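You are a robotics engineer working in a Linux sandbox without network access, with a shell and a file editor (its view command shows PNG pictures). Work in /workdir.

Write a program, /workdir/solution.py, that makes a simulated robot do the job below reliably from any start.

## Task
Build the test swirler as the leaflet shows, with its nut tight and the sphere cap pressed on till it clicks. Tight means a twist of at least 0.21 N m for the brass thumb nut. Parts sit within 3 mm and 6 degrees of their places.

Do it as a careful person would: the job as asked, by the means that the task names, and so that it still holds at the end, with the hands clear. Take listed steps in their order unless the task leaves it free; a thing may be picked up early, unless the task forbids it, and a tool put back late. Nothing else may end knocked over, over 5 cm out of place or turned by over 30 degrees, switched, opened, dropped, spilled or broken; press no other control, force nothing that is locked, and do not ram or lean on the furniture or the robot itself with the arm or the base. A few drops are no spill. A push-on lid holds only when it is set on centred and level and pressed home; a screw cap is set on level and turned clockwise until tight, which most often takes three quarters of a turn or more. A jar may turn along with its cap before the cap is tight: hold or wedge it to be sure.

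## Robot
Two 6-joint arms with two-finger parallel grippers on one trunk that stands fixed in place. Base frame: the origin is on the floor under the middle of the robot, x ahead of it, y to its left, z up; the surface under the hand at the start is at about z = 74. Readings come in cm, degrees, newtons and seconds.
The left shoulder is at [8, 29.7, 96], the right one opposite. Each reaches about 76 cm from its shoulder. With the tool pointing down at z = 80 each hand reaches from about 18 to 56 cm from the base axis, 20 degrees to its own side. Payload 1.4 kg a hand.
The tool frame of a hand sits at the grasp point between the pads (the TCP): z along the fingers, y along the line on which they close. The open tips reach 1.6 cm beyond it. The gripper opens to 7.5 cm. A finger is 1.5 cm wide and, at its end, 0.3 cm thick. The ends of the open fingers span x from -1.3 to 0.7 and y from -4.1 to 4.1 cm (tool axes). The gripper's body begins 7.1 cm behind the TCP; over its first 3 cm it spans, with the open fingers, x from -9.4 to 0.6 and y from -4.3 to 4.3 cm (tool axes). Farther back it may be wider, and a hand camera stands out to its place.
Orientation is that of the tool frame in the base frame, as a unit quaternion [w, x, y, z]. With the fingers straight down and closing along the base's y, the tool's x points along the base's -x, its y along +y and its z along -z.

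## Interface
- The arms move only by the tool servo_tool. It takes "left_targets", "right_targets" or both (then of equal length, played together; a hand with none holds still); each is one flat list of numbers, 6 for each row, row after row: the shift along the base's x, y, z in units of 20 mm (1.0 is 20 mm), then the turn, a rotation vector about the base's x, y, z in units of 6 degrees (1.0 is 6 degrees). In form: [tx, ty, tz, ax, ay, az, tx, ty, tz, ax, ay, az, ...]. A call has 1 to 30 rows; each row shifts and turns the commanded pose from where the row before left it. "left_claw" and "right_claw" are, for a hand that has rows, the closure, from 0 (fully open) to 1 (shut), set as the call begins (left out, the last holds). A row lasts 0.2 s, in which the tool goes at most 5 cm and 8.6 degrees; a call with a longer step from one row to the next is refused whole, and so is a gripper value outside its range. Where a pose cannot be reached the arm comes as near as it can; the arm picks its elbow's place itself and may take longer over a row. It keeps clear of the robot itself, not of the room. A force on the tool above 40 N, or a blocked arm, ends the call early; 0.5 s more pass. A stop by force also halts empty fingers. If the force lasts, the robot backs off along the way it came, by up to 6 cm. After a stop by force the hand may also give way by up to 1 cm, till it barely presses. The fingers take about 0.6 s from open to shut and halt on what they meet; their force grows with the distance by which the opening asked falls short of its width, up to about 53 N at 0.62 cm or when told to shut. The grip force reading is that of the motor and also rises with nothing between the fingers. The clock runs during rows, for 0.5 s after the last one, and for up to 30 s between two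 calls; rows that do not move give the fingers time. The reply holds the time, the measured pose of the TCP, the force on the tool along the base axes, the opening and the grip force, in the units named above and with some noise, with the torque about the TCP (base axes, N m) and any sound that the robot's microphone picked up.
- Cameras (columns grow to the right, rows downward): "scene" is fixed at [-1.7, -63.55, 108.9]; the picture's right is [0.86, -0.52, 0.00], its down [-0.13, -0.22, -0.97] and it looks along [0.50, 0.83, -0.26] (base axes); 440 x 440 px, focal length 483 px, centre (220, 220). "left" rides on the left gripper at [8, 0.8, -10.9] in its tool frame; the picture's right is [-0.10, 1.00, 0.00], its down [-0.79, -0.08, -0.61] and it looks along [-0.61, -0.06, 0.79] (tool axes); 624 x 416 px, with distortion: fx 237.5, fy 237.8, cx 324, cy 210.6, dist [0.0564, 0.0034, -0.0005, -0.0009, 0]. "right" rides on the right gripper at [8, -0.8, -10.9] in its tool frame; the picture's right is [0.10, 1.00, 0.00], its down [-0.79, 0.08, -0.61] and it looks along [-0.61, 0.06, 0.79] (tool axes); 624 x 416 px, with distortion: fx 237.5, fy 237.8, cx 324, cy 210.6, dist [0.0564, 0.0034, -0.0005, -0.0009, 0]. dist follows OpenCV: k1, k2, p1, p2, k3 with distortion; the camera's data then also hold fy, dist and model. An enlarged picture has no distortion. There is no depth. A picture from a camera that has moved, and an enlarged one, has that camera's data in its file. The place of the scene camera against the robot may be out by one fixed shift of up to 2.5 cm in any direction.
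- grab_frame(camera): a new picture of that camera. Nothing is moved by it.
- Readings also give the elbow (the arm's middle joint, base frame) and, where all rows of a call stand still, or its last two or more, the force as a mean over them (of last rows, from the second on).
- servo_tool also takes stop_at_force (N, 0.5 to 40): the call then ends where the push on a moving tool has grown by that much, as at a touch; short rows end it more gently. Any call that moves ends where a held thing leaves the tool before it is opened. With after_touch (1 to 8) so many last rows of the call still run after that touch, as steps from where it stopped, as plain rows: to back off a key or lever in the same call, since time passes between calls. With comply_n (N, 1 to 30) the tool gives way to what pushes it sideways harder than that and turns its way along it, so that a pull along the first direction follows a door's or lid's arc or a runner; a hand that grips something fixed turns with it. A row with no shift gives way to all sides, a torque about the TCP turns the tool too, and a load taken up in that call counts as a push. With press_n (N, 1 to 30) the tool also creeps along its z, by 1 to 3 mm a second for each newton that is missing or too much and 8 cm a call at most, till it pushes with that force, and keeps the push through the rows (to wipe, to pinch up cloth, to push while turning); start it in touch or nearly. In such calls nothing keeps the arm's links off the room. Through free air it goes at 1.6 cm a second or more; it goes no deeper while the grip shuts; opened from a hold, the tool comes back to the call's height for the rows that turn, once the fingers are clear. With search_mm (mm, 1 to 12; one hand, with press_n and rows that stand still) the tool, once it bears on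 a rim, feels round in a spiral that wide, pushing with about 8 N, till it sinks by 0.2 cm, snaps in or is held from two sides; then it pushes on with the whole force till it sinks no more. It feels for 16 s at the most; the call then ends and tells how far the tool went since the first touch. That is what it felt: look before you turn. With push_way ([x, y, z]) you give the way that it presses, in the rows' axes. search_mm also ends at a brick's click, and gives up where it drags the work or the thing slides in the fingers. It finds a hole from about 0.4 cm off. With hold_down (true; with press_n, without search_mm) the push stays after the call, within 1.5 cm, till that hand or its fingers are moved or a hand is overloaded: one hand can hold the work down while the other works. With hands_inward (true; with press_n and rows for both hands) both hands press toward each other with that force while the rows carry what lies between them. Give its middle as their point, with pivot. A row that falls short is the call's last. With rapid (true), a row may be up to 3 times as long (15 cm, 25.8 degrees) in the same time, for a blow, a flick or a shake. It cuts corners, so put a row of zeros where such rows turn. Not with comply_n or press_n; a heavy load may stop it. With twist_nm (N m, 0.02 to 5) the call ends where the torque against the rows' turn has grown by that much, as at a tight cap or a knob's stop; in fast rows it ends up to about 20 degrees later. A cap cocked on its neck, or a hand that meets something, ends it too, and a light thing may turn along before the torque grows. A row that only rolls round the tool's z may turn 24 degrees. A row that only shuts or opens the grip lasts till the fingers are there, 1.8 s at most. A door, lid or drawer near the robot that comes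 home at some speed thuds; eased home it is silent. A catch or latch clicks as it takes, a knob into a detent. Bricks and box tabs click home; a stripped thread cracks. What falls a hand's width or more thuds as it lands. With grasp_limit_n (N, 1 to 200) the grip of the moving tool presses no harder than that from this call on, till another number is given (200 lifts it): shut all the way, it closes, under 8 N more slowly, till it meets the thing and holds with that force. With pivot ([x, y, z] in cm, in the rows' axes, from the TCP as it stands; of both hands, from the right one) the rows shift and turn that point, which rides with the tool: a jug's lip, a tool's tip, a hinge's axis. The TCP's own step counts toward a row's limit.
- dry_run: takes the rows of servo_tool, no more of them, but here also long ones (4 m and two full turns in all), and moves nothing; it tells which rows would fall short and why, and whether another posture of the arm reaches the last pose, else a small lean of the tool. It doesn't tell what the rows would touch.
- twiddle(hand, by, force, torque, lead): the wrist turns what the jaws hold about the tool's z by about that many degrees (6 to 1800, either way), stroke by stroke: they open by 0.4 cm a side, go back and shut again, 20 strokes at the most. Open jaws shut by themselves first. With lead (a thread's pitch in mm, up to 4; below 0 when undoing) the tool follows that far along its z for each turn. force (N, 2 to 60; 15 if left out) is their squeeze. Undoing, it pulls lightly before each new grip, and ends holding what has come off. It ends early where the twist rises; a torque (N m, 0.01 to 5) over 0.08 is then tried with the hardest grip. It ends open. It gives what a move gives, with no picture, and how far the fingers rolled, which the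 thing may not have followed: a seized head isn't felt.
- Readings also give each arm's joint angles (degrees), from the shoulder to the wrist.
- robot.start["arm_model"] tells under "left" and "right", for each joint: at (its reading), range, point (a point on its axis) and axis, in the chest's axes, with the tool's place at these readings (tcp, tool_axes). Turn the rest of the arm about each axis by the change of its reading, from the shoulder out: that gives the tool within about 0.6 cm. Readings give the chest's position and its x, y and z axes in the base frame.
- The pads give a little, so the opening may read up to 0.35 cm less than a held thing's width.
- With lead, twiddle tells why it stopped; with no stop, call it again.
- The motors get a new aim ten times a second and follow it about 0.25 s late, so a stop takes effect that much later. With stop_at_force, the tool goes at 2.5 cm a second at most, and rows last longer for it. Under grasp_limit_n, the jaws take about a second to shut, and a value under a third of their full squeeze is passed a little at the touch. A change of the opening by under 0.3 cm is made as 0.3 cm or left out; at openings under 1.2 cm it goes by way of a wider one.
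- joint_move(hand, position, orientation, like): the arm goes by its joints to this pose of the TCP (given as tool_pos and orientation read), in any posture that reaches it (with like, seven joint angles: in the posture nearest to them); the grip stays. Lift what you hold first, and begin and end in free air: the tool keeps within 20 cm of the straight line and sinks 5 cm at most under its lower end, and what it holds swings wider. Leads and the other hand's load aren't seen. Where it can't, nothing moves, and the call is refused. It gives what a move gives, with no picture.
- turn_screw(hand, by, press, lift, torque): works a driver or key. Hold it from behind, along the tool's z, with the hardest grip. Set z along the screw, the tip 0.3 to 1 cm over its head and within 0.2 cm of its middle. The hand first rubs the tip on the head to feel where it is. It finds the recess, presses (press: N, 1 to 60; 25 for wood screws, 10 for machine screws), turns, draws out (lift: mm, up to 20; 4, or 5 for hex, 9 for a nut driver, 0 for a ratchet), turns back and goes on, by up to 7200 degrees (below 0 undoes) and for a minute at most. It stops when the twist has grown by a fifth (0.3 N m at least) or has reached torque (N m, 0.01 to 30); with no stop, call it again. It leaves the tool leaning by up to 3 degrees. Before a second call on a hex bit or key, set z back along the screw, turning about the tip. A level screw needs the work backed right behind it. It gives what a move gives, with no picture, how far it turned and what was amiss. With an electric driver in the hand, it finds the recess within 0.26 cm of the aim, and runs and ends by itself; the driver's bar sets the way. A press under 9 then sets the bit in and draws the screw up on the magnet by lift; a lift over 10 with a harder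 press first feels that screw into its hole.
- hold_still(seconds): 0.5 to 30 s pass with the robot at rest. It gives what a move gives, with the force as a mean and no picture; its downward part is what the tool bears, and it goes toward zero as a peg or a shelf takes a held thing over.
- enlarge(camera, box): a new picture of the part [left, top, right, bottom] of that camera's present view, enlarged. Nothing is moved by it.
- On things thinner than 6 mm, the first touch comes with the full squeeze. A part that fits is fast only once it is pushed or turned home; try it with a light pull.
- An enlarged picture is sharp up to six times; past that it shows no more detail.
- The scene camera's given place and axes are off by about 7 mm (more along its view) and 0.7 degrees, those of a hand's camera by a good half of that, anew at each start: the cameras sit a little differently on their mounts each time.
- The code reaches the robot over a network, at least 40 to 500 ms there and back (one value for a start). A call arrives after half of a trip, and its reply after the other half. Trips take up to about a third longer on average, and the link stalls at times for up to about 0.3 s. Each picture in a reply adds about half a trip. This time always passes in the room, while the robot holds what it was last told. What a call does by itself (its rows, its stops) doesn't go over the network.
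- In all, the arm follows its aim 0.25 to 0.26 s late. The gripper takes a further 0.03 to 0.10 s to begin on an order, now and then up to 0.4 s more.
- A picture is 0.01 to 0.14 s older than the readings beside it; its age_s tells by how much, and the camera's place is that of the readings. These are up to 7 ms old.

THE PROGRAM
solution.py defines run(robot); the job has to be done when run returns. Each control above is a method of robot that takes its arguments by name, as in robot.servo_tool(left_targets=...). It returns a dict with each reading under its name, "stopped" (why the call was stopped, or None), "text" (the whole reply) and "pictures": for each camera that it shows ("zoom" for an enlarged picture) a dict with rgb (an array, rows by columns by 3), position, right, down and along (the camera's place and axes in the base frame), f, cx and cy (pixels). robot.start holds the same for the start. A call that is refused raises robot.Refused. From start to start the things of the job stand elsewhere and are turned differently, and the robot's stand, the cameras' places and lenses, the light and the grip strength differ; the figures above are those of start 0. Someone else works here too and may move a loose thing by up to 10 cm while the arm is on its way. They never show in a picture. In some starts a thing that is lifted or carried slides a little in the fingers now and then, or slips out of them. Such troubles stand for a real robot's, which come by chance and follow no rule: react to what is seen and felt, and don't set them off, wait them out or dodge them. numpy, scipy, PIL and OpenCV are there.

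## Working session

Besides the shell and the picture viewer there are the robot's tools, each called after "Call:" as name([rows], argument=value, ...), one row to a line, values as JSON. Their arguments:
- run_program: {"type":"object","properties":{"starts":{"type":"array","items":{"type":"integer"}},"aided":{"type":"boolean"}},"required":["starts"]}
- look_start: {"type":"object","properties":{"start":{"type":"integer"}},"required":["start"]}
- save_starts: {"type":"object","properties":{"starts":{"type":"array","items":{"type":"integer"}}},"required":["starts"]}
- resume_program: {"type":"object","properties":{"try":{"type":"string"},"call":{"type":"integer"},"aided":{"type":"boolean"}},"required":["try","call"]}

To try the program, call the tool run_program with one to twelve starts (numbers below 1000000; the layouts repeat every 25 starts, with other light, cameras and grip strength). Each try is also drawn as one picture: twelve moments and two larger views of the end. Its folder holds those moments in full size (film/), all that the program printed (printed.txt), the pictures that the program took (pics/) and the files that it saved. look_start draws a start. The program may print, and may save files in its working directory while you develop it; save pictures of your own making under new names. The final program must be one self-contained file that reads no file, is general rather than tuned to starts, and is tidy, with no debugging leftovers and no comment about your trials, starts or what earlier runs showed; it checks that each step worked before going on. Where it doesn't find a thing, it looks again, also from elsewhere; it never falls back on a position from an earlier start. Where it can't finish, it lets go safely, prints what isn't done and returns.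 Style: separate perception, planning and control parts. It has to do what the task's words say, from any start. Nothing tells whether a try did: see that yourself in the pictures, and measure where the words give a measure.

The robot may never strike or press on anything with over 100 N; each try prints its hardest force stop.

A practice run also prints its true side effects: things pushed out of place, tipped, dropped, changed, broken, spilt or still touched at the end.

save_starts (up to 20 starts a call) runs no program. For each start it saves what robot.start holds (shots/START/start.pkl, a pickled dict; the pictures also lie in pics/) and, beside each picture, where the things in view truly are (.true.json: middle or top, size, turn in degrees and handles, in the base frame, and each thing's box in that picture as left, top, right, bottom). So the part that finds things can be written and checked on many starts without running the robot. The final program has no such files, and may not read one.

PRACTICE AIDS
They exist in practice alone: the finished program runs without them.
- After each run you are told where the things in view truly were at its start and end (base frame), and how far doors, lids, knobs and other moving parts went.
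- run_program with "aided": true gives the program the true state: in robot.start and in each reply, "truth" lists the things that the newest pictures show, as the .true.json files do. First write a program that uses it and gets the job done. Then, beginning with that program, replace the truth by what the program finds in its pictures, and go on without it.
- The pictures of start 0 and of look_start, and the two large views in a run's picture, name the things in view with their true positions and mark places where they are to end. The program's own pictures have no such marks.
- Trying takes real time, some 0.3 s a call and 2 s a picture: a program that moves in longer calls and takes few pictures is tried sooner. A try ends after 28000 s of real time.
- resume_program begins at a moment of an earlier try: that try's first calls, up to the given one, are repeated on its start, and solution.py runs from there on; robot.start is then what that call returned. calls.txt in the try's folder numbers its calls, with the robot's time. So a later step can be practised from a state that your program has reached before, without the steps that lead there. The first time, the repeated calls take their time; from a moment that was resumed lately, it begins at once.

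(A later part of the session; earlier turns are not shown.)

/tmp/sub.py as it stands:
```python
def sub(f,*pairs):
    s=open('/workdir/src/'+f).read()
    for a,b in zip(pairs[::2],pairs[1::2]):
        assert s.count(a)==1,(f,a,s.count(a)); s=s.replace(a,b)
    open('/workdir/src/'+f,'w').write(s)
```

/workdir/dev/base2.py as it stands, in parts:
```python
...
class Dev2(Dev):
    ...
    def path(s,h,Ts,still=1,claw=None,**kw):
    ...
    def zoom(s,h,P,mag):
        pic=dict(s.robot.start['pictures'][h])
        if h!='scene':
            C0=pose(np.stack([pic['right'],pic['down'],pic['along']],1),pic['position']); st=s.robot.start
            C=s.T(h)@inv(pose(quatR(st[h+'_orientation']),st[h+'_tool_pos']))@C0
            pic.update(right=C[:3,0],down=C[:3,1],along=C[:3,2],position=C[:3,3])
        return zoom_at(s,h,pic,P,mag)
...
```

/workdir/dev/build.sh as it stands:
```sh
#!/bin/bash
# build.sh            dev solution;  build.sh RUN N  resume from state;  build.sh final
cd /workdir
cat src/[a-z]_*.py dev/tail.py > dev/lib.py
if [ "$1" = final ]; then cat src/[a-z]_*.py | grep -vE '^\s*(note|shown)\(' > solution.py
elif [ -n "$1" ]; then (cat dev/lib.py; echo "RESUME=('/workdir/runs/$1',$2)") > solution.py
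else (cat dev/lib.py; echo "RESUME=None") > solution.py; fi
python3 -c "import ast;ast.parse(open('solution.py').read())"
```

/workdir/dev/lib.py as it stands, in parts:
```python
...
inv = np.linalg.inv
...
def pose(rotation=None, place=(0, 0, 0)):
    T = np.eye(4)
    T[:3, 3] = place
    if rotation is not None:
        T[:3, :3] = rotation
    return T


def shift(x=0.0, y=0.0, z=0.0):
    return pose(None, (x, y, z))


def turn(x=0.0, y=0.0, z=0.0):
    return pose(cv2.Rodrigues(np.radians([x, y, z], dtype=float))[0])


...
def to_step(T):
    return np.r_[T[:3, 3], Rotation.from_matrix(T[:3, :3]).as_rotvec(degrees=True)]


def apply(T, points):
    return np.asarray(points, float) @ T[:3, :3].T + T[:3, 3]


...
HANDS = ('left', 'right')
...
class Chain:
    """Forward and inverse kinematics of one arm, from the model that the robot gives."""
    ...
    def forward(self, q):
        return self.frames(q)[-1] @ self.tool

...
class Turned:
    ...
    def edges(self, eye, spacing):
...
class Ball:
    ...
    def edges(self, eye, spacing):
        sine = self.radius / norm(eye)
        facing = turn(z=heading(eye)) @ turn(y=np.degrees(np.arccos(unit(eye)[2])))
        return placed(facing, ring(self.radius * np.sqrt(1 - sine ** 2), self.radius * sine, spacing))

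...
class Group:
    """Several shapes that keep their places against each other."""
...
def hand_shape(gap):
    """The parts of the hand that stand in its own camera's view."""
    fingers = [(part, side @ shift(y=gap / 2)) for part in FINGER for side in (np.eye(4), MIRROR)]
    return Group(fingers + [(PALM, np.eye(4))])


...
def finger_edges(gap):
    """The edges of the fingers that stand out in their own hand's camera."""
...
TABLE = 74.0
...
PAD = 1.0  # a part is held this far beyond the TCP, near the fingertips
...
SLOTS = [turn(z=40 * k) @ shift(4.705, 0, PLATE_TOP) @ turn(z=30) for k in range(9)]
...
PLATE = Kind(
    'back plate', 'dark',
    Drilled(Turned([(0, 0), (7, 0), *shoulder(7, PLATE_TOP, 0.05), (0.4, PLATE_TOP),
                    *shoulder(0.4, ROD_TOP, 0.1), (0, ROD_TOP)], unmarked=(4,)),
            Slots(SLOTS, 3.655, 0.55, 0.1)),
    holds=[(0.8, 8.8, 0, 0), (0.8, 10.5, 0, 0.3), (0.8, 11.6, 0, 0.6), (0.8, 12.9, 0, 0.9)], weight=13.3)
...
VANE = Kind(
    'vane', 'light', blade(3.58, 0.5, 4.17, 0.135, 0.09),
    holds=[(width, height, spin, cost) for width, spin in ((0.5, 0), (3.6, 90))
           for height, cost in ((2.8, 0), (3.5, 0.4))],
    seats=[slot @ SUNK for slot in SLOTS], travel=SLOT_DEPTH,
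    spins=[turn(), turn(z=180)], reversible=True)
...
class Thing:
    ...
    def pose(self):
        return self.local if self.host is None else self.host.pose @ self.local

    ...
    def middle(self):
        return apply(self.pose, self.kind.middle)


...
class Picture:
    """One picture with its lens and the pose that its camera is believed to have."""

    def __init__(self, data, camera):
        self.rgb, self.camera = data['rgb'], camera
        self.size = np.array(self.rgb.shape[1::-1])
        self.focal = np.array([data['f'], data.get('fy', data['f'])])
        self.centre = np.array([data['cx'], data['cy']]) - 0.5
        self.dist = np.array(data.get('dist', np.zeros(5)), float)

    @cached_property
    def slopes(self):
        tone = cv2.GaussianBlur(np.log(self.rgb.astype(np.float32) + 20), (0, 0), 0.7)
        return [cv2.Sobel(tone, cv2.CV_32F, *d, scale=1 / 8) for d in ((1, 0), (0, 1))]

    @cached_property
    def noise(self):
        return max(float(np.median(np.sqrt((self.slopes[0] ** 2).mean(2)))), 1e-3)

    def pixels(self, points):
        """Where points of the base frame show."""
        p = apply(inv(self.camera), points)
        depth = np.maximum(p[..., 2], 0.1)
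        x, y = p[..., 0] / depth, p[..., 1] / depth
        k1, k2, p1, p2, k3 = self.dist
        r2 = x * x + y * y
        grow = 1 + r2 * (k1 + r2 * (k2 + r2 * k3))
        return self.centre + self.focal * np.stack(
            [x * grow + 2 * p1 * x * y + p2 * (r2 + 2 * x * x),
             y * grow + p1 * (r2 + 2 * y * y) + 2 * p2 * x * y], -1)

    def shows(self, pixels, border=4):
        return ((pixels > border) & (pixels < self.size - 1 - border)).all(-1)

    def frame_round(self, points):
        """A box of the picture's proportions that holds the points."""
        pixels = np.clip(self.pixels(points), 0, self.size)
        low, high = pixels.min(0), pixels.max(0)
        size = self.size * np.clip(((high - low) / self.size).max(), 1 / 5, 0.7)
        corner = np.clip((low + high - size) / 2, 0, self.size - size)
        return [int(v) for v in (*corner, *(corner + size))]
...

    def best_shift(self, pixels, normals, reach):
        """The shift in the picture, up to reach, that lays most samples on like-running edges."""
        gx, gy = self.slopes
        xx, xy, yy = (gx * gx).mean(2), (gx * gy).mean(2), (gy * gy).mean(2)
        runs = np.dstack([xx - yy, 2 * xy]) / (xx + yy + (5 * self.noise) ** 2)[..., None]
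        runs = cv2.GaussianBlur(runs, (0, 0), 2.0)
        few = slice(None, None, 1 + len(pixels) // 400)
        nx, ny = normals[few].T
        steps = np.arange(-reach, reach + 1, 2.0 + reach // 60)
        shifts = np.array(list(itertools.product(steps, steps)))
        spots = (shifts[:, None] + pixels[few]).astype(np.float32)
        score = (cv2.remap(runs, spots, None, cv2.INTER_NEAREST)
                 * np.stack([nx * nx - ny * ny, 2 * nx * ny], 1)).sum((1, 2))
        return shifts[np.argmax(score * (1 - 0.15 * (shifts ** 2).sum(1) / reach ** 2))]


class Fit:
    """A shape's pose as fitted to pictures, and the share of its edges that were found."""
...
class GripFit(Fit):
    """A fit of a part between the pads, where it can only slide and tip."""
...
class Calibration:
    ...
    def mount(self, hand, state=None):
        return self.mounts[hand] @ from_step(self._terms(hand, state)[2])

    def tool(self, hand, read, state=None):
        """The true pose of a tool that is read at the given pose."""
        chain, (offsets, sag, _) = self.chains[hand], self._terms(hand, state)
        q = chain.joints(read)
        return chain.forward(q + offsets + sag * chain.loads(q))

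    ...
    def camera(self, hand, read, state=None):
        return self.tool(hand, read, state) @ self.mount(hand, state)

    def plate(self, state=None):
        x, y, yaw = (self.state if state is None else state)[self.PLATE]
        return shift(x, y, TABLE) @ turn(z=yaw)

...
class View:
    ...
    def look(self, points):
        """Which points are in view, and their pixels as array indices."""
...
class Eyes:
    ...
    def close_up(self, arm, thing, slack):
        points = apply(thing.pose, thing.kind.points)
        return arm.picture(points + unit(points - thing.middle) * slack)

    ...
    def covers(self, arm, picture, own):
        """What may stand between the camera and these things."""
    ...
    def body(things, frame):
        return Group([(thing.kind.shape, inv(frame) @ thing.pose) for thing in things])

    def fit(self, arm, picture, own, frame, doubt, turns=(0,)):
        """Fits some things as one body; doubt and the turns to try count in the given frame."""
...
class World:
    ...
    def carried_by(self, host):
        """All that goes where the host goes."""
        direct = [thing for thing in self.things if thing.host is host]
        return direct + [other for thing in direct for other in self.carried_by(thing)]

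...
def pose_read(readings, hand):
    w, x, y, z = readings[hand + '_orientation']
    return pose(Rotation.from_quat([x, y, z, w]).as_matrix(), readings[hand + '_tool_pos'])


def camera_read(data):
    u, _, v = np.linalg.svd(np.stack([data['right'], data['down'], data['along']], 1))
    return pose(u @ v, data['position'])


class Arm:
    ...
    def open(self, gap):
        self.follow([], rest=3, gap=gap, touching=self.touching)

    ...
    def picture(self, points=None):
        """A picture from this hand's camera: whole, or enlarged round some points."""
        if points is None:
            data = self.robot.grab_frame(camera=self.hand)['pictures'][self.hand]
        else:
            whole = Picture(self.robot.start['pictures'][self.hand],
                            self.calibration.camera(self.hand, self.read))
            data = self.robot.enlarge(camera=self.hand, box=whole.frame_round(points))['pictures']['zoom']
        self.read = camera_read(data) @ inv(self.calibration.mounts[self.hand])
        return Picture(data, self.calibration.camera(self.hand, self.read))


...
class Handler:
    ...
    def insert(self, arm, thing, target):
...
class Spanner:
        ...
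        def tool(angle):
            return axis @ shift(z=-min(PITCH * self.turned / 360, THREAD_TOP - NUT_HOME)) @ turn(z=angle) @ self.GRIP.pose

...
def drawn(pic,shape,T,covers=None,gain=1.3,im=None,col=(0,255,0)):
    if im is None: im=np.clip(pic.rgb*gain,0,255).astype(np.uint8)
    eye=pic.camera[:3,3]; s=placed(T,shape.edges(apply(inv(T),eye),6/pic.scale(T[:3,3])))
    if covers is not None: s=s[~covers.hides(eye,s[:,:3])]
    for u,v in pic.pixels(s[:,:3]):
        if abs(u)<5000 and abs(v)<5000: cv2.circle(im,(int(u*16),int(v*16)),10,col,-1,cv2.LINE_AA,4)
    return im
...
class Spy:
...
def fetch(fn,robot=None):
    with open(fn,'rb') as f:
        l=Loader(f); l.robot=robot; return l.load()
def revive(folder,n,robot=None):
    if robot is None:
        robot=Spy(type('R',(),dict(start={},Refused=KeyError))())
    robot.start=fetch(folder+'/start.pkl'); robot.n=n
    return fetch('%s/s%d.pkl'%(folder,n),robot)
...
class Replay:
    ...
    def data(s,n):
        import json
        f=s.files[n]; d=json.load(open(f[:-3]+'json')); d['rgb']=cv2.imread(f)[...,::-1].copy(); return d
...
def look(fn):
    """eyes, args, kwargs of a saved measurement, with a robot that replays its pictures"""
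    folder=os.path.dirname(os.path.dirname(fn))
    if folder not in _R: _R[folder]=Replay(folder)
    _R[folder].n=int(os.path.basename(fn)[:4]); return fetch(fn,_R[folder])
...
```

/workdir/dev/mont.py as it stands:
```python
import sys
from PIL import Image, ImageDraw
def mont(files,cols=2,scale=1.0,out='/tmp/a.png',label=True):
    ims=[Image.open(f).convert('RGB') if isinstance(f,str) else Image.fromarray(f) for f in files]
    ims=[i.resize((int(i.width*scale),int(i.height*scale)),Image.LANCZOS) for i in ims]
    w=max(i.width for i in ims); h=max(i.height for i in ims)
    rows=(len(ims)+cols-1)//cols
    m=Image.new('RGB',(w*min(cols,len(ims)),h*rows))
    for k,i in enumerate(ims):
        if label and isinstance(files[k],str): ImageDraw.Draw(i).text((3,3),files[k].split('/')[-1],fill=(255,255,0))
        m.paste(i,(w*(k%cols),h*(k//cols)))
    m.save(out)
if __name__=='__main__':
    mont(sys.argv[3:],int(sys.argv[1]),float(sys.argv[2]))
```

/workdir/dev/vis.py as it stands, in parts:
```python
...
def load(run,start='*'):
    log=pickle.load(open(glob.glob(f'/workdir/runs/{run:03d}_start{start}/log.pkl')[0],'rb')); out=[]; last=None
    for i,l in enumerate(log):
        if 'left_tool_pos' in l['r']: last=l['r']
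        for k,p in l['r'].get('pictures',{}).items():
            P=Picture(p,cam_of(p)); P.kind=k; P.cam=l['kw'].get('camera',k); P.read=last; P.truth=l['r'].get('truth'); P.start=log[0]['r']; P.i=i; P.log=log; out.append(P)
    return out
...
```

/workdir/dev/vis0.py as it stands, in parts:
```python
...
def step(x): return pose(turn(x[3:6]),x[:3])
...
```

```bash
cd /workdir/dev; cat > /tmp/t1.py <<'EOF'
import sys; sys.path.insert(0,'/workdir/dev')
import lib; from lib import *
import glob
from mont import mont
R='/workdir/runs/022_start9/eyes/'
ims=[]
for fn in ('0236_standing','0261_standing'):
    e,a,k=look(R+fn+'.pkl'); arm,plate,pic=a
    print('state',e.calibration.state[:18].reshape(3,6), 'sd',np.sqrt(np.diag(e.calibration.spread))[:18])
    own=[plate]+e.world.carried_by(plate); frame=shift(*plate.middle[:2],TABLE)
    for d in ((.6,.6,.2,.4,.4,2),(.6,.6,.5,1,1,2),(.6,.6,1,2,2,2)):
        f=e.fit(arm,pic,own,frame,d); print(d,round(f.support,3),f.step)
        f=Fit(pic,f.shape,f.pose,np.array(d)/2,f.covers); print('   again',round(f.support,3),to_step(inv(frame)@f.pose))
    ims.append(drawn(pic,f.shape,f.pose,f.covers))
mont(ims,2,1.3)
EOF
python3 /tmp/t1.py; grep -E 'fit back plate|surprise' /workdir/runs/022_start9/notes.txt | awk '$1<100' | cut -c1-90 | paste - - | cut -c1-120
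```

```text
state [[ 1.47 -0.28  0.91 -1.09  0.76 -0.28]
 [ 0.    0.03 -0.13  0.08 -0.33  0.  ]
 [-0.54 -0.06  0.26 -0.11  0.06  0.1 ]] sd [0.11 0.3  0.59 0.16 0.08 0.18 0.   0.02 0.09 0.12 0.16 0.   0.04 0.03 0.04 0.06 0.1  0.12]
(0.6, 0.6, 0.2, 0.4, 0.4, 2) 0.701 [ 0.26 -0.01 -0.11  0.16  0.45  0.01]
   again 0.703 [ 0.26 -0.01 -0.12  0.18  0.47  0.01]
(0.6, 0.6, 0.5, 1, 1, 2) 0.7 [ 0.26 -0.01 -0.12  0.17  0.46  0.01]
   again 0.701 [ 0.26 -0.01 -0.12  0.12  0.43  0.  ]
(0.6, 0.6, 1, 2, 2, 2) 0.7 [ 0.26 -0.01 -0.12  0.18  0.47  0.01]
   again 0.7 [ 0.26 -0.01 -0.12  0.08  0.4  -0.  ]
state [[ 1.47 -0.28  0.91 -1.09  0.76 -0.28]
 [ 0.    0.03 -0.13  0.08 -0.33  0.  ]
 [-0.54 -0.06  0.26 -0.11  0.06  0.1 ]] sd [0.11 0.3  0.59 0.16 0.08 0.18 0.   0.02 0.09 0.12 0.16 0.   0.04 0.03 0.04 0.06 0.1  0.12]
(0.6, 0.6, 0.2, 0.4, 0.4, 2) 0.716 [ 0.02  0.01 -0.1   0.01  0.38  0.07]
   again 0.717 [ 0.02  0.01 -0.1   0.04  0.4   0.08]
(0.6, 0.6, 0.5, 1, 1, 2) 0.716 [ 0.02  0.01 -0.1   0.01  0.38  0.07]
   again 0.715 [ 0.02  0.01 -0.1   0.01  0.38  0.07]
(0.6, 0.6, 1, 2, 2, 2) 0.718 [ 0.02  0.01 -0.1   0.01  0.37  0.07]
   again 0.719 [ 0.02  0.01 -0.09  0.09  0.43  0.09]
3   surprise 1.19	5   surprise 0.13
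9   surprise 0.95	11   surprise 0.28
33   fit back plate 0.34 987 [-2.03 -1.09 -0.75 -1.69 0.03 -1.26]	35   fit back plate 0.78 909 [-0.12 0.08 -0.19 -0.44 0
35   surprise 0.38	37   fit back plate 0.78 741 [0.02 0.14 -0.42 0.23 0.32 -14.80]
37   surprise 4.96	40   fit back plate 0.72 837 [0.20 -0.03 -0.02 -0.00 -0.25 4.95]
40   surprise 2.46	43   fit back plate 0.73 1007 [0.02 -0.06 -0.09 -0.02 0.29 4.96]
43   surprise 4.39	46   fit back plate 0.80 1274 [0.17 -0.23 0.31 -0.15 -0.15 0.13]
46   surprise 7.70	49   fit back plate 0.82 1310 [-0.01 -0.16 0.16 -0.33 0.15 -0.03]
49   surprise 12.34	52   fit back plate 0.82 1286 [-0.10 -0.12 0.17 -0.19 0.18 -0.22]
52   surprise 15.48	55   fit back plate 0.78 1218 [-0.10 0.14 -0.19 -0.13 0.22 -0.03]
55   surprise 10.34	59   fit back plate 0.65 753 [1.08 2.60 1.94 2.70 -2.53 -14.85]
59   surprise 2.56	62   fit back plate 0.65 1028 [0.11 -0.26 -0.07 0.04 -0.09 4.67]
62   surprise 4.88	65   fit back plate 0.63 1051 [-0.15 0.01 0.18 0.21 -0.01 4.90]
65   surprise 7.37	68   fit back plate 0.63 1312 [-0.24 0.12 0.03 0.21 0.11 0.19]
68   surprise 7.07	71   fit back plate 0.60 1271 [0.17 0.12 -0.20 0.25 -0.01 0.17]
71   surprise 15.18	74   fit back plate 0.64 1306 [-0.01 0.04 -0.12 0.14 0.13 0.15]
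74   surprise 5.68	77   fit back plate 0.62 1230 [-0.00 0.02 0.04 0.04 0.15 -0.02]
77   surprise 2.50	
```

View /tmp/a.png

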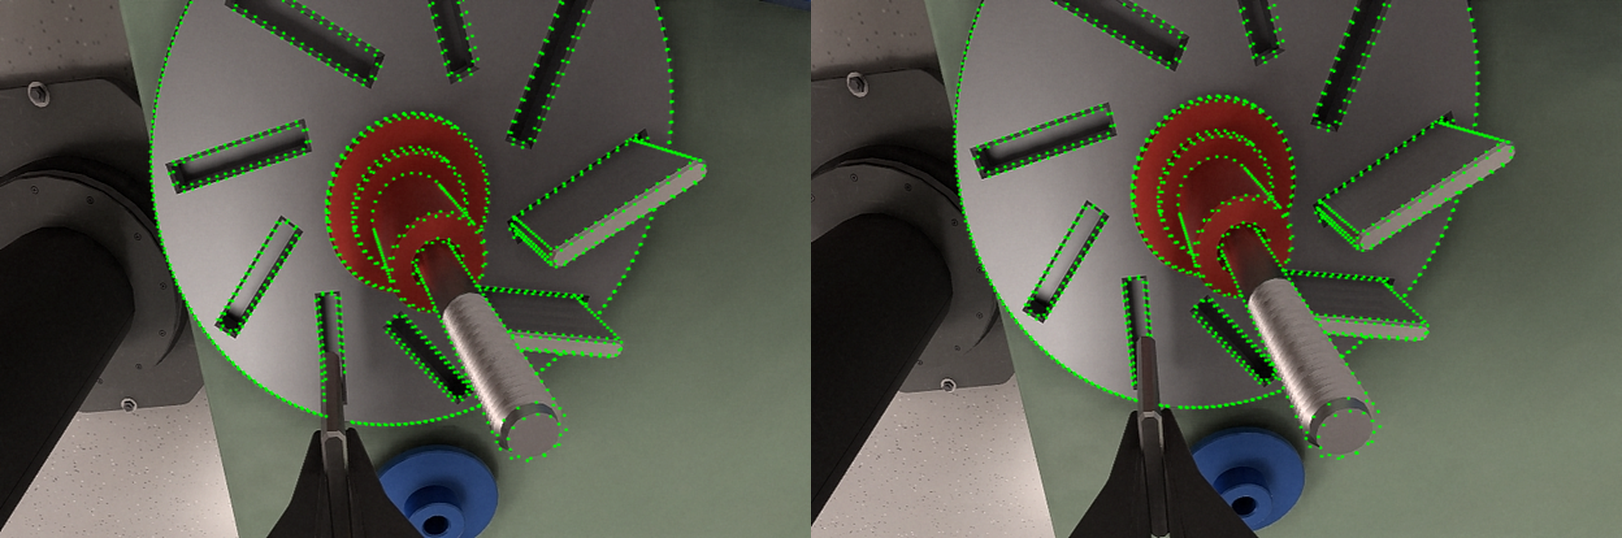

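```bash
cd /workdir; sed -n '236,244p' runs/022_start9/calls.txt; cp dev/lib.py /tmp/lib_022.py; (cat dev/lib.py; cat <<'EOF'
def run(robot):
    global SPY
    SPY=Spy(robot); SPY.start=fetch('/workdir/runs/022_start9/start.pkl'); SPY.n=242
    e,a,k=fetch('/workdir/runs/022_start9/eyes/0244_standing.pkl' if 0 else '/workdir/runs/022_start9/eyes/0245_held.pkl',SPY)
    arm,vane=a; arm.read=arm.aim=pose_read(robot.start,'left'); plate=e.world.plate
    foot=vane.pose[:3,3]
    for i,P in enumerate((apply(vane.pose,vane.kind.points), apply(plate.pose,plate.kind.points))):
        p=arm.picture(P); im=drawn(p,vane.kind.shape,vane.pose,None); im=drawn(p,PLATE.shape,plate.pose,None,im=im,col=(255,0,0))
        cv2.imwrite('o%d.png'%i,im[...,::-1]); cv2.imwrite('r%d.png'%i,p.rgb[...,::-1])
    print([(t['name'],t['centre'],t['yaw'],t['tilt']) for t in SPY.truth if 'plate' in t['name'] or 'vane' in t['name']])
    print(to_step(vane.pose),to_step(plate.pose),to_step(inv(plate.pose)@vane.pose))
EOF
) > solution.py; ls runs/022_start9/eyes | awk -F_ '$1>=230 && $1<=250'
```

```text
236 425.1 s enlarge
237 425.9 s enlarge
238 427.6 s servo_tool
239 429.2 s servo_tool
240 430.4 s servo_tool
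241 431.6 s servo_tool
242 433.9 s servo_tool
243 435.5 s servo_tool
244 436.9 s servo_tool
0232_held.pkl
0236_held.pkl
0236_standing.pkl
0245_held.pkl
0245_standing.pkl
```

Call:
resume_program(try="022_start9", call=242, aided=true)

```text
start 9: the program ran to its end; ended at 435 s after 2 calls; force stops 0; side effects: vane is still touched; picture: runs/023_start9/film.png
truly, at the start (base frame, cm): swirler back plate middle [62.5, 8.6, 80.8], turned -2.0 degrees; swirler vane middle [49.1, 32.9, 76.5], turned -104.0 degrees; swirler vane middle [47.4, 26.3, 76.5], turned -104.0 degrees; swirler vane middle [52.7, 32.0, 76.5], turned -104.0 degrees; swirler vane middle [51.1, 25.4, 76.5], turned -104.0 degrees; swirler vane middle [56.4, 31.1, 76.5], turned -104.0 degrees; swirler vane middle [54.8, 24.5, 76.5], turned -104.0 degrees; swirler vane middle [60.1, 30.2, 76.5], turned -104.0 degrees; swirler vane middle [58.5, 23.6, 76.5], turned -104.0 degrees; swirler vane middle [63.8, 29.3, 76.5], turned -104.0 degrees; swirler hub middle [50.2, 12.2, 76.7], turned 122.0 degrees; swirler shroud middle [54.5, -22.9, 76.0], turned -97.0 degrees; neck plug middle [37.9, 8.6, 75.1], turned -127.0 degrees; clamp collar middle [41.4, -8.0, 74.4], turned -151.0 degrees; brass thumb nut middle [47.8, -11.1, 74.7], turned -103.0 degrees; sphere cap middle [39.4, -20.1, 75.0], turned -55.0 degrees
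truly, at the end (base frame, cm): swirler back plate middle [36.9, 19.6, 80.8], turned 0.0 degrees; swirler vane middle [49.0, 33.0, 76.5], turned -104.0 degrees; swirler vane middle [40.4, 16.6, 76.5], turned 170.0 degrees; swirler vane middle [52.7, 32.0, 76.5], turned -104.0 degrees; swirler vane middle [41.6, 19.6, 76.5], turned -150.0 degrees; swirler vane middle [56.4, 31.1, 76.5], turned -104.0 degrees; swirler vane middle [34.6, 15.3, 77.5], turned 91.0 degrees; swirler vane middle [60.1, 30.2, 76.5], turned -104.0 degrees; swirler vane middle [58.5, 23.6, 76.5], turned -104.0 degrees; swirler vane middle [63.8, 29.3, 76.5], turned -104.0 degrees; swirler hub middle [36.8, 19.6, 78.1], turned -43.0 degrees; swirler shroud middle [54.5, -22.9, 76.0], turned -97.0 degrees; neck plug middle [37.9, 8.6, 75.1], turned -127.0 degrees; clamp collar middle [41.4, -8.0, 74.4], turned -151.0 degrees; brass thumb nut middle [47.8, -11.1, 74.7], turned -103.0 degrees; sphere cap middle [39.4, -20.1, 75.0], turned -55.0 degrees
[('swirler back plate', [36.9, 19.6, 80.8], 0.0, 0), ('swirler vane', [49.0, 33.0, 76.5], -104.0, 0), ('swirler vane', [40.4, 16.6, 76.5], 170.0, 0), ('swirler vane', [52.7, 32.0, 76.5], -104.0, 0), ('swirler vane', [41.6, 19.6, 76.5], -150.0, 0), ('swirler vane', [56.4, 31.1, 76.5], -104.0, 0), ('swirler vane', [34.6, 15.3, 77.5], 91.0, 1), ('swirler vane', [60.1, 30.2, 76.5], -104.0, 0), ('swirler vane', [58.5, 23.6, 76.5], -104.0, 0), ('swirler vane', [63.8, 29.3, 76.5], -104.0, 0)]
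[34.64 14.65 75.35  0.4  -0.04 88.44] [36.92 18.73 74.    0.    0.   -1.89] [-2.15 -4.16  1.35  0.41 -0.04 90.33]
```

```bash
cd /workdir; python3 dev/mont.py 2 1.3 runs/023_start9/{r0,o0}.png && echo ok
```

```text
ok
```

View /tmp/a.png

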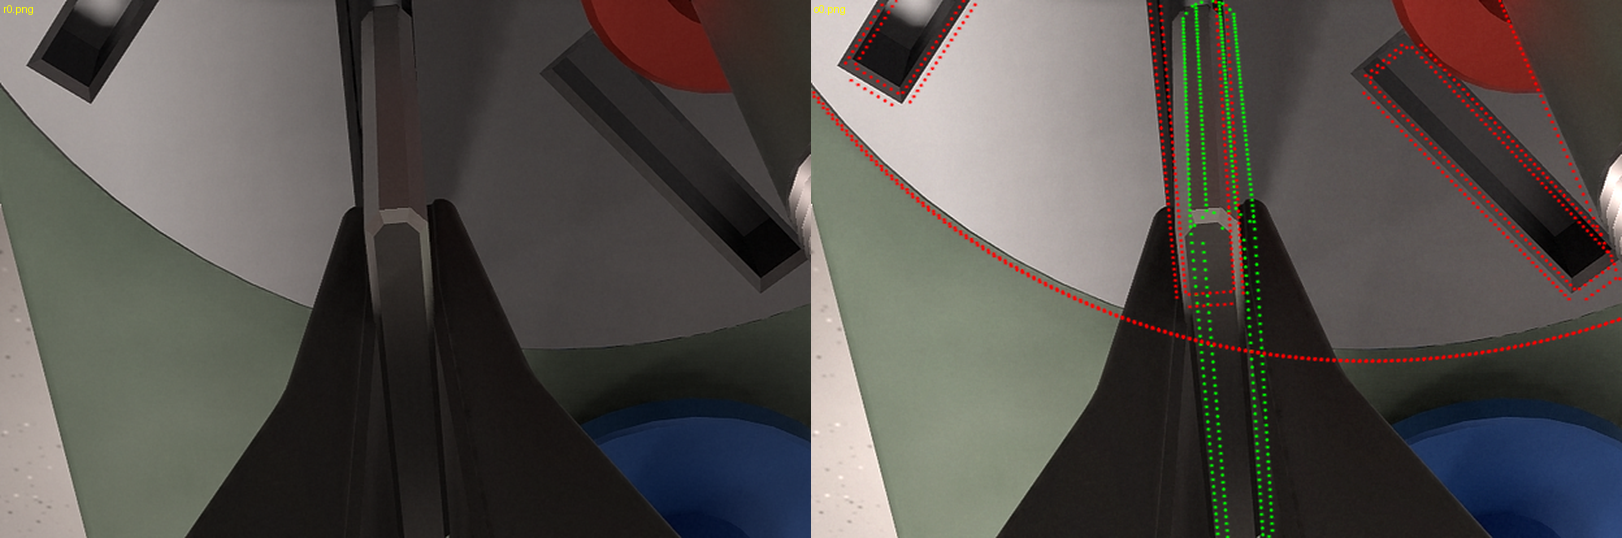

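```bash
cd /workdir/dev; cat > /tmp/t2.py <<'EOF'
import sys; sys.path.insert(0,'/workdir/dev')
import lib; from lib import *
import glob
for run in ('022_start9','022_start0','022_start7'):
    fs=sorted(glob.glob('/workdir/runs/%s/eyes/*'%run))
    first=[f for f in fs if 'sight' in f][0]; e0,a,k=look(first); m0=e0.calibration.mount('left')
    print(run,'after fingers',e0.calibration.state[12:18])
    for fn in [f for f in fs if 'held' in f][:8]:
        e,a,k=look(fn); arm,th=a
        pic=e.close_up(arm,th,1.0); m=e.calibration.mount('left')
        out=[]
        for mm in (m0,m):
            pic.camera=mm; f=Fit(pic,finger_edges(arm.gap+.1),np.eye(4),[.15,.15,.15,.01,.01,.01]); out+= [round(f.support,2),f.step[:3]]
        print('  ',fn[-13:],th.kind.name,arm.gap,*out)
    print('  final',e.calibration.state[12:18])
EOF
python3 /tmp/t2.py
```

```text
022_start9 after fingers [-0.44 -0.1   0.28 -0.19  0.09  0.02]
   0108_held.pkl back plate 0.78 0.76 [-0.1  -0.    0.01] 0.76 [-0.11 -0.1  -0.01]
   0123_held.pkl hub 1.86 0.84 [-0.1  -0.    0.04] 0.84 [-0.09 -0.11 -0.02]
   0127_held.pkl hub 1.86 0.85 [-0.1  -0.    0.04] 0.86 [-0.09 -0.11 -0.01]
   0143_held.pkl vane 0.42 0.82 [-0.18 -0.01  0.16] 0.83 [-0.16 -0.11  0.09]
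   0146_held.pkl vane 0.42 0.93 [-0.13 -0.    0.08] 0.95 [-0.12 -0.11  0.04]
   0162_held.pkl vane 0.42 0.79 [-0.18 -0.01  0.16] 0.8 [-0.16 -0.11  0.09]
   0165_held.pkl vane 0.42 0.91 [-0.14 -0.01  0.09] 0.93 [-0.13 -0.11  0.05]
   0167_held.pkl vane 0.42 0.91 [-0.14 -0.01  0.09] 0.92 [-0.13 -0.11  0.05]
  final [-0.54 -0.06  0.26 -0.11  0.06  0.1 ]
022_start0 after fingers [-0.07 -0.75  0.14  0.08  0.23 -0.05]
   0105_held.pkl hub 1.86 0.96 [-0.09 -0.    0.02] 0.94 [-0.12 -0.11  0.  ]
   0108_held.pkl hub 1.86 0.96 [-0.09 -0.    0.01] 0.95 [-0.12 -0.11 -0.  ]
   0128_held.pkl vane 0.4 0.77 [-0.1  -0.01  0.06] 0.76 [-0.12 -0.11  0.03]
   0132_held.pkl vane 0.4 0.96 [-0.04 -0.   -0.04] 0.93 [-0.07 -0.11 -0.05]
   0134_held.pkl vane 0.4 0.96 [-0.04 -0.   -0.04] 0.93 [-0.07 -0.11 -0.05]
   0136_held.pkl vane 0.4 0.96 [-0.04 -0.   -0.04] 0.94 [-0.07 -0.11 -0.05]
   0138_held.pkl vane 0.4 0.96 [-0.04 -0.   -0.04] 0.93 [-0.07 -0.11 -0.05]
   0140_held.pkl vane 0.4 0.96 [-0.04 -0.   -0.04] 0.93 [-0.07 -0.11 -0.05]
  final [-0.18 -0.71  0.16  0.08  0.26  0.05]
022_start7 after fingers [ 0.02 -0.09  0.21  0.29  0.13 -0.13]
   0108_held.pkl back plate 0.73 0.89 [-0.09 -0.01  0.02] 0.89 [-0.16 -0.09 -0.02]
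   0122_held.pkl hub 1.88 0.95 [-0.09 -0.01  0.03] 0.95 [-0.16 -0.09  0.01]
   0125_held.pkl hub 1.88 0.93 [-0.11 -0.02  0.06] 0.93 [-0.18 -0.09  0.04]
   0128_held.pkl hub 1.88 0.94 [-0.11 -0.01  0.05] 0.94 [-0.18 -0.09  0.03]
   0131_held.pkl hub 1.88 0.95 [-0.11 -0.01  0.05] 0.93 [-0.18 -0.09  0.03]
   0134_held.pkl hub 1.88 0.94 [-0.11 -0.01  0.05] 0.93 [-0.18 -0.09  0.03]
   0137_held.pkl hub 1.88 0.94 [-0.11 -0.01  0.05] 0.94 [-0.18 -0.09  0.03]
   0140_held.pkl hub 1.88 0.94 [-0.11 -0.01  0.05] 0.94 [-0.18 -0.09  0.03]
  final [-0.03 -0.01  0.25  0.29  0.02 -0.12]
```

```bash
cd /workdir/dev; cat > /tmp/t3.py <<'EOF'
import sys; sys.path.insert(0,'/workdir/dev')
import lib; from lib import *
import glob,json
from mont import mont
R='/workdir/runs/022_start9/eyes/'
e,a,k=look(R+'0236_standing.pkl'); arm,plate,pic=a
own=[plate]+e.world.carried_by(plate); frame=shift(*plate.middle[:2],TABLE)
f=e.fit(arm,pic,own,frame,(.6,.6,.2,.4,.4,2)); P1=f.motion@plate.pose; print('hover plate',to_step(P1),'tool',to_step(arm.pose))
vane=e.world.carried_by(arm)[0]
ims=[]
pics=[]
for fn in sorted(glob.glob('/workdir/runs/023_start9/pics/*zoom.png'))[-2:]:
    d=json.load(open(fn[:-3]+'json')); d['rgb']=cv2.imread(fn)[...,::-1].copy()
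    arm.read=camera_read(d)@inv(e.calibration.mounts['left']); pics.append(Picture(d,e.calibration.camera('left',arm.read)))
print('tool',to_step(arm.pose))
f=e.fit(arm,pics[1],own,frame,(.6,.6,.2,.4,.4,2)); P2=f.motion@plate.pose; print('mouth plate',f.support,to_step(P2))
S=SLOTS[6]
for P in (P1,P2): print('slot',(P@S)[:3,3],'vane in slot',to_step(inv(P@S)@vane.pose))
g=Fit(pics[0],VANE.shape,vane.pose,(.15,.15,.15,.4,2,.4),Group([(hand_shape(.67),arm.pose)])); print(g.support,g.step,to_step(inv(P2@S)@g.pose))
im=drawn(pics[0],f.shape,f.pose,None,col=(255,0,0)); im=drawn(pics[0],VANE.shape,g.pose,g.covers,im=im)
mont([im,drawn(pics[1],f.shape,f.pose,f.covers)],2,1.3)
EOF
python3 /tmp/t3.py
```

```text
hover plate [36.96 18.84 73.89  0.16  0.45 -1.74] tool [  34.61   14.8    82.67 -128.57 -125.61    0.27]
tool [  34.65   14.66   78.94 -128.18 -125.86   -0.17]
mouth plate 0.69944986854792 [36.87 18.77 73.83  0.11  0.46 -1.75]
slot [34.5  14.83 75.29] vane in slot [   0.21    0.14    0.04    0.08    0.35 -179.82]
slot [34.4  14.77 75.24] vane in slot [   0.14    0.24    0.1     0.      0.35 -179.82]
0.6950546379615226 [ 0.03  0.11  0.12 -0.11  0.98  0.12] [   0.11    0.12    0.21    1.53    0.52 -179.69]
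```

```bash
cd /workdir/dev; cat >> /tmp/t3.py <<'EOF'
rb=arm.robot
for n in range(235,244):
    r=rb.log[n][3]
    if 'left_tool_pos' in r:
        T=e.calibration.tool('left',pose_read(r,'left')); print(n,rb.log[n][1],to_step(inv(P1@S)@T@vane.local),r['left_ft_force'],r['left_joint angles'])
    else:
        T=e.calibration.tool('left',camera_read(rb.data(n))@inv(e.calibration.mounts['left'])); print(n,'pic',to_step(inv(P1@S)@T@vane.local))
e2,a,k=look(R+'0245_held.pkl'); print(to_step(inv(vane.local)@a[1].local))
EOF
python3 /tmp/t3.py | tail -10
```

```text
235 servo_tool [ -0.09  -0.07   3.75  -0.37   0.01 179.95] [-0.2, -0.6, -0.5] [32.8, 24.9, 0.0, 110.3, 46.0, 89.1, -56.7]
236 pic [  0.07   0.06   3.77  -0.5   -0.16 179.89]
237 pic [  0.06   0.06   3.77  -0.5   -0.16 179.89]
238 servo_tool [ -0.1   -0.1    1.3   -0.34   0.06 179.95] [-0.8, -0.1, 0.6] [32.9, 28.0, 0.0, 112.4, 40.9, 89.1, -56.7]
239 servo_tool [ -0.06  -0.11   0.4   -0.46   0.21 179.86] [-0.8, -0.1, -0.1] [32.9, 29.2, 0.0, 112.9, 39.2, 89.1, -56.7]
240 servo_tool [ -0.1   -0.09   0.33  -0.2    0.21 179.87] [-0.4, 0.0, -0.7] [32.9, 29.4, 0.0, 112.8, 39.2, 89.1, -56.7]
241 servo_tool [  -0.01   -0.04    0.41    0.34   -0.08 -179.73] [0.0, 0.3, 0.3] [32.9, 29.4, 0.0, 112.6, 39.3, 89.1, -56.3]
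242 servo_tool [   0.05    0.03    0.04    0.08    0.17 -179.73] [-1.4, 0.1, 10.4] [33.1, 30.0, 0.0, 112.6, 38.6, 89.4, -56.2]
243 servo_tool [  -0.15   -0.2     0.99   -0.29   -0.46 -179.89] [-0.3, 1.3, -0.2] [33.1, 28.7, 0.0, 112.2, 40.9, 89.4, -56.2]
[ 0.03  0.    0.01  0.   -0.18  0.  ]
```

```bash
cd /workdir/dev; cat > /tmp/t4.py <<'EOF'
import sys; sys.path.insert(0,'/workdir/dev')
import lib; from lib import *
import json
for run in ('021_start8','022_start9','022_start0','022_start7'):
    rb=Replay('/workdir/runs/'+run); st=rb.start
    M={h:inv(pose_read(st,h))@camera_read(st['pictures'][h]) for h in HANDS}
    print(run,'start mount',to_step(M['left']),to_step(M['right']))
    last=None; D={}
    for n,(_,name,kw,r) in rb.log.items():
        if n in rb.files:
            d=json.load(open(rb.files[n][:-3]+'json')); h=kw['camera']
            D.setdefault((h,name),[]).append(to_step(inv(pose_read(last,h))@camera_read(d)@inv(M[h])))
            keys=list(r)
        else: last=r
    for k,v in D.items(): print('  ',k,len(v),np.median(v,0),np.std(v,0))
print(keys)
EOF
python3 /tmp/t4.py
```

```text
021_start8 start mount [  8.09   0.83 -10.93 -28.52 -31.32  91.84] [  8.07  -0.78 -10.91 -30.61 -27.73  81.14]
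   ('left', 'enlarge') 109 [-0.03 -0.03 -0.02  0.05  0.01  0.01] [0.05 0.09 0.02 0.08 0.09 0.05]
   ('right', 'enlarge') 13 [-0.02  0.   -0.04 -0.03  0.01  0.03] [0.04 0.03 0.02 0.06 0.04 0.04]
   ('left', 'grab_frame') 11 [-0.01 -0.05 -0.04  0.    0.01  0.01] [0.06 0.09 0.02 0.08 0.07 0.02]
   ('right', 'grab_frame') 11 [-0.02 -0.04 -0.03  0.02  0.02  0.03] [0.04 0.03 0.02 0.05 0.05 0.03]
022_start9 start mount [  8.02   0.67 -10.98 -28.44 -31.4   91.72] [  8.01  -0.86 -10.97 -30.49 -27.8   81.04]
   ('left', 'enlarge') 139 [ 0.    0.1   0.01 -0.01  0.    0.05] [0.14 0.06 0.03 0.07 0.08 0.05]
   ('right', 'enlarge') 13 [-0.06  0.07  0.03 -0.07 -0.02  0.  ] [0.07 0.03 0.02 0.06 0.07 0.05]
   ('left', 'grab_frame') 11 [-0.1   0.05 -0.01 -0.01 -0.   -0.02] [0.09 0.08 0.04 0.07 0.06 0.04]
   ('right', 'grab_frame') 11 [-0.06  0.07  0.03 -0.06 -0.03 -0.  ] [0.08 0.02 0.03 0.06 0.07 0.06]
022_start0 start mount [  7.93   0.65 -10.95 -28.42 -31.31  91.68] [  7.93  -0.8  -10.96 -30.54 -27.7   81.07]
   ('left', 'enlarge') 45 [-0.01  0.04 -0.01  0.02 -0.05  0.08] [0.08 0.08 0.03 0.06 0.05 0.05]
   ('right', 'enlarge') 12 [ 0.09 -0.01  0.01 -0.05 -0.01 -0.01] [0.05 0.02 0.03 0.04 0.07 0.04]
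   ('left', 'grab_frame') 11 [-0.01  0.09 -0.    0.06 -0.05  0.07] [0.05 0.1  0.04 0.02 0.05 0.06]
   ('right', 'grab_frame') 11 [ 0.02  0.    0.01 -0.05 -0.03 -0.  ] [0.06 0.02 0.03 0.07 0.06 0.04]
022_start7 start mount [  7.88   0.75 -10.96 -28.38 -31.49  91.8 ] [  7.98  -0.73 -10.9  -30.45 -27.75  81.18]
   ('left', 'enlarge') 33 [ 0.04  0.13  0.05 -0.04  0.02 -0.08] [0.05 0.08 0.03 0.07 0.06 0.06]
   ('right', 'enlarge') 12 [ 0.03 -0.01  0.01 -0.   -0.05 -0.08] [0.03 0.04 0.03 0.08 0.06 0.05]
   ('left', 'grab_frame') 11 [ 0.05  0.13  0.04 -0.09  0.01 -0.06] [0.07 0.08 0.03 0.05 0.06 0.05]
   ('right', 'grab_frame') 11 [ 0.03 -0.    0.02  0.   -0.07 -0.06] [0.04 0.04 0.03 0.08 0.07 0.04]
['stopped', 'text', '2.83 times; it has an f, cx and cy of its own']
```

```bash
cd /workdir/dev; cat > /tmp/t5.py <<'EOF'
import sys; sys.path.insert(0,'/workdir/dev')
import lib; from lib import *
import json
np.set_printoptions(precision=3)
for run in ('021_start8','022_start9','022_start0','022_start7'):
    rb=Replay('/workdir/runs/'+run); st=rb.start
    last=None; D={'left':[],'right':[]}
    for n,(_,name,kw,r) in rb.log.items():
        if n in rb.files:
            d=json.load(open(rb.files[n][:-3]+'json')); h=kw['camera']
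            D[h].append((pose_read(last,h),camera_read(d),last[h+'_joint angles']))
        else: last=r
    for h,v in D.items():
        A=np.vstack([np.c_[T[:3,:3],np.eye(3)] for T,C,q in v]); b=np.concatenate([C[:3,3]-T[:3,3] for T,C,q in v])
        x=np.linalg.lstsq(A,b,rcond=None)[0]; print(run,h,x,'res',(A@x-b).reshape(-1,3).std(0))
        ch=Chain(st['arm_model'][h],np.array(st['chest position']))
        F=[ch.forward(np.array(q)[[0,1,3,4,5,6]]) for T,C,q in v]
        A=np.vstack([np.c_[T[:3,:3],np.eye(3)] for T in F]); b=np.concatenate([T[:3,3]-f[:3,3] for (T,C,q),f in zip(v,F)])
        x=np.linalg.lstsq(A,b,rcond=None)[0]; print('     read-FK',x,'res',(A@x-b).reshape(-1,3).std(0))
EOF
python3 /tmp/t5.py
```

```text
021_start8 left [  7.991   0.786 -10.923  -0.105   0.036   0.014] res [0.021 0.019 0.016]
     read-FK [-0.005 -0.003 -0.004  0.01   0.007  0.008] res [0.022 0.024 0.024]
021_start8 right [  8.013  -0.799 -10.949  -0.051   0.012  -0.008] res [0.019 0.021 0.014]
     read-FK [-0.006  0.016  0.029  0.009 -0.022  0.028] res [0.02  0.024 0.031]
022_start9 left [  8.008   0.786 -10.931  -0.036  -0.14    0.04 ] res [0.018 0.018 0.016]
     read-FK [ 0.002  0.003 -0.007 -0.009  0.011 -0.02 ] res [0.025 0.025 0.022]
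022_start9 right [  8.009  -0.784 -10.933   0.019  -0.072   0.006] res [0.011 0.016 0.016]
     read-FK [ 0.002 -0.012 -0.031  0.012  0.014 -0.042] res [0.017 0.012 0.031]
022_start0 left [  8.016   0.783 -10.944   0.076  -0.11    0.02 ] res [0.019 0.016 0.017]
     read-FK [-0.006  0.008  0.013  0.    -0.017  0.048] res [0.025 0.029 0.024]
022_start0 right [  8.012  -0.779 -10.908   0.053  -0.043   0.037] res [0.017 0.018 0.027]
     read-FK [ 0.019  0.005  0.034  0.018 -0.015  0.056] res [0.023 0.02  0.033]
022_start7 left [  8.009   0.788 -10.946   0.127  -0.022   0.018] res [0.024 0.022 0.017]
     read-FK [ 0.006 -0.019  0.004  0.007 -0.001  0.001] res [0.023 0.025 0.03 ]
022_start7 right [  8.06   -0.79  -10.87    0.055   0.014   0.032] res [0.015 0.025 0.022]
     read-FK [ 0.001  0.004 -0.007 -0.003 -0.013 -0.023] res [0.019 0.017 0.026]
```

```bash
cd /workdir
cat > /tmp/e.py <<'EOF'
import sys; sys.path.insert(0,'/tmp')
from sub import sub
sub('m_control.py',"""        self.read = camera_read(data) @ inv(self.calibration.mounts[self.hand])
""","")
sub('f_fit.py',
"""    def best_shift(self, pixels, normals, reach):
        \"\"\"The shift in the picture, up to reach, that lays most samples on like-running edges.\"\"\"
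        gx, gy = self.slopes
        xx, xy, yy = (gx * gx).mean(2), (gx * gy).mean(2), (gy * gy).mean(2)
        runs = np.dstack([xx - yy, 2 * xy]) / (xx + yy + (5 * self.noise) ** 2)[..., None]
        runs = cv2.GaussianBlur(runs, (0, 0), 2.0)
        few = slice(None, None, 1 + len(pixels) // 400)
        nx, ny = normals[few].T
        steps = np.arange(-reach, reach + 1, 2.0 + reach // 60)
        shifts = np.array(list(itertools.product(steps, steps)))
        spots = (shifts[:, None] + pixels[few]).astype(np.float32)
        score = (cv2.remap(runs, spots, None, cv2.INTER_NEAREST)
                 * np.stack([nx * nx - ny * ny, 2 * nx * ny], 1)).sum((1, 2))
        return shifts[np.argmax(score * (1 - 0.15 * (shifts ** 2).sum(1) / reach ** 2))]
""","""    @cached_property
    def grain(self):
        \"\"\"At each pixel, how clearly an edge runs there and which way, as a vector of twice its angle.\"\"\"
        gx, gy = self.slopes
        xx, xy, yy = (gx * gx).mean(2), (gx * gy).mean(2), (gy * gy).mean(2)
        return cv2.GaussianBlur(np.dstack([xx - yy, 2 * xy]) / (xx + yy + (5 * self.noise) ** 2)[..., None],
                                (0, 0), 2.0)

    def agreement(self, pixels, normals):
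        \"\"\"For each set of edge samples: how well they lie on like-running edges.\"\"\"
        nx, ny = normals.T
        pixels = np.array_split(pixels.astype(np.float32), 1 + len(pixels) // 30000)
        found = np.vstack([cv2.remap(self.grain, some, None, cv2.INTER_NEAREST) for some in pixels])
        return found.reshape(len(found), -1) @ np.stack([nx * nx - ny * ny, 2 * nx * ny], 1).ravel() / len(nx)

    def best_shift(self, pixels, normals, reach):
        \"\"\"The shift in the picture, up to reach, that lays most samples on like-running edges.\"\"\"
        few = slice(None, None, 1 + len(pixels) // 400)
        steps = np.arange(-reach, reach + 1, 2.0 + reach // 60)
        shifts = np.array(list(itertools.product(steps, steps)))
        score = self.agreement(shifts[:, None] + pixels[few], normals[few])
        return shifts[np.argmax(score * (1 - 0.15 * (shifts ** 2).sum(1) / reach ** 2))]
""")
EOF
python3 /tmp/e.py; dev/build.sh; cat > /tmp/t6.py <<'EOF'
import sys; sys.path.insert(0,'/workdir/dev')
import lib; from lib import *
from mont import mont
R='/workdir/runs/022_start7/eyes/'
ims=[]
for fn in ('0122_held','0125_held','0128_held'):
    e,a,k=look(R+fn+'.pkl'); arm,th=a
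    pic=e.close_up(arm,th,1.); frame=arm.pose@shift(y=-.09,z=PAD); sh=e.body([th],arm.pose@shift(z=PAD)); cov=e.covers(arm,pic,[th])
    print('down in tool',-arm.pose[2,:3])
    fits=[GripFit(pic,sh,frame@shift(x,0,z)@turn(y=t),cov) for x in np.arange(-.3,1.3,.15) for z in (-.3,0,.3,.6,.9) for t in (0,)] 
    f=max(fits,key=lambda f:f.support); print(f.support,to_step(inv(frame)@f.pose))
    f=Fit(pic,sh,f.pose,(.1,.05,.2,.4,3,.4),cov); print(f.support,to_step(inv(frame)@f.pose))
    ims.append(drawn(pic,sh,f.pose,cov))
mont(ims,3,.8)
EOF
python3 /tmp/t6.py
```

```text
down in tool [ 0.56 -0.01  0.83]
0.5646876220090954 [-0.03  0.01 -0.26  0.4   0.54 -0.28]
0.5636584541091019 [-0.03  0.01 -0.26  0.44  0.54 -0.31]
down in tool [ 0.59 -0.02  0.81]
0.5998912882319892 [ 0.72  0.08  1.17 -0.47 -2.81  0.33]
0.5935960743663997 [ 0.72  0.08  1.17 -0.48 -2.81  0.34]
down in tool [ 0.58 -0.01  0.81]
0.542993795492551 [ 0.72  0.08  1.18 -0.48 -2.81  0.34]
0.5477545559572875 [ 0.71  0.08  1.19 -0.51 -2.8   0.36]
```

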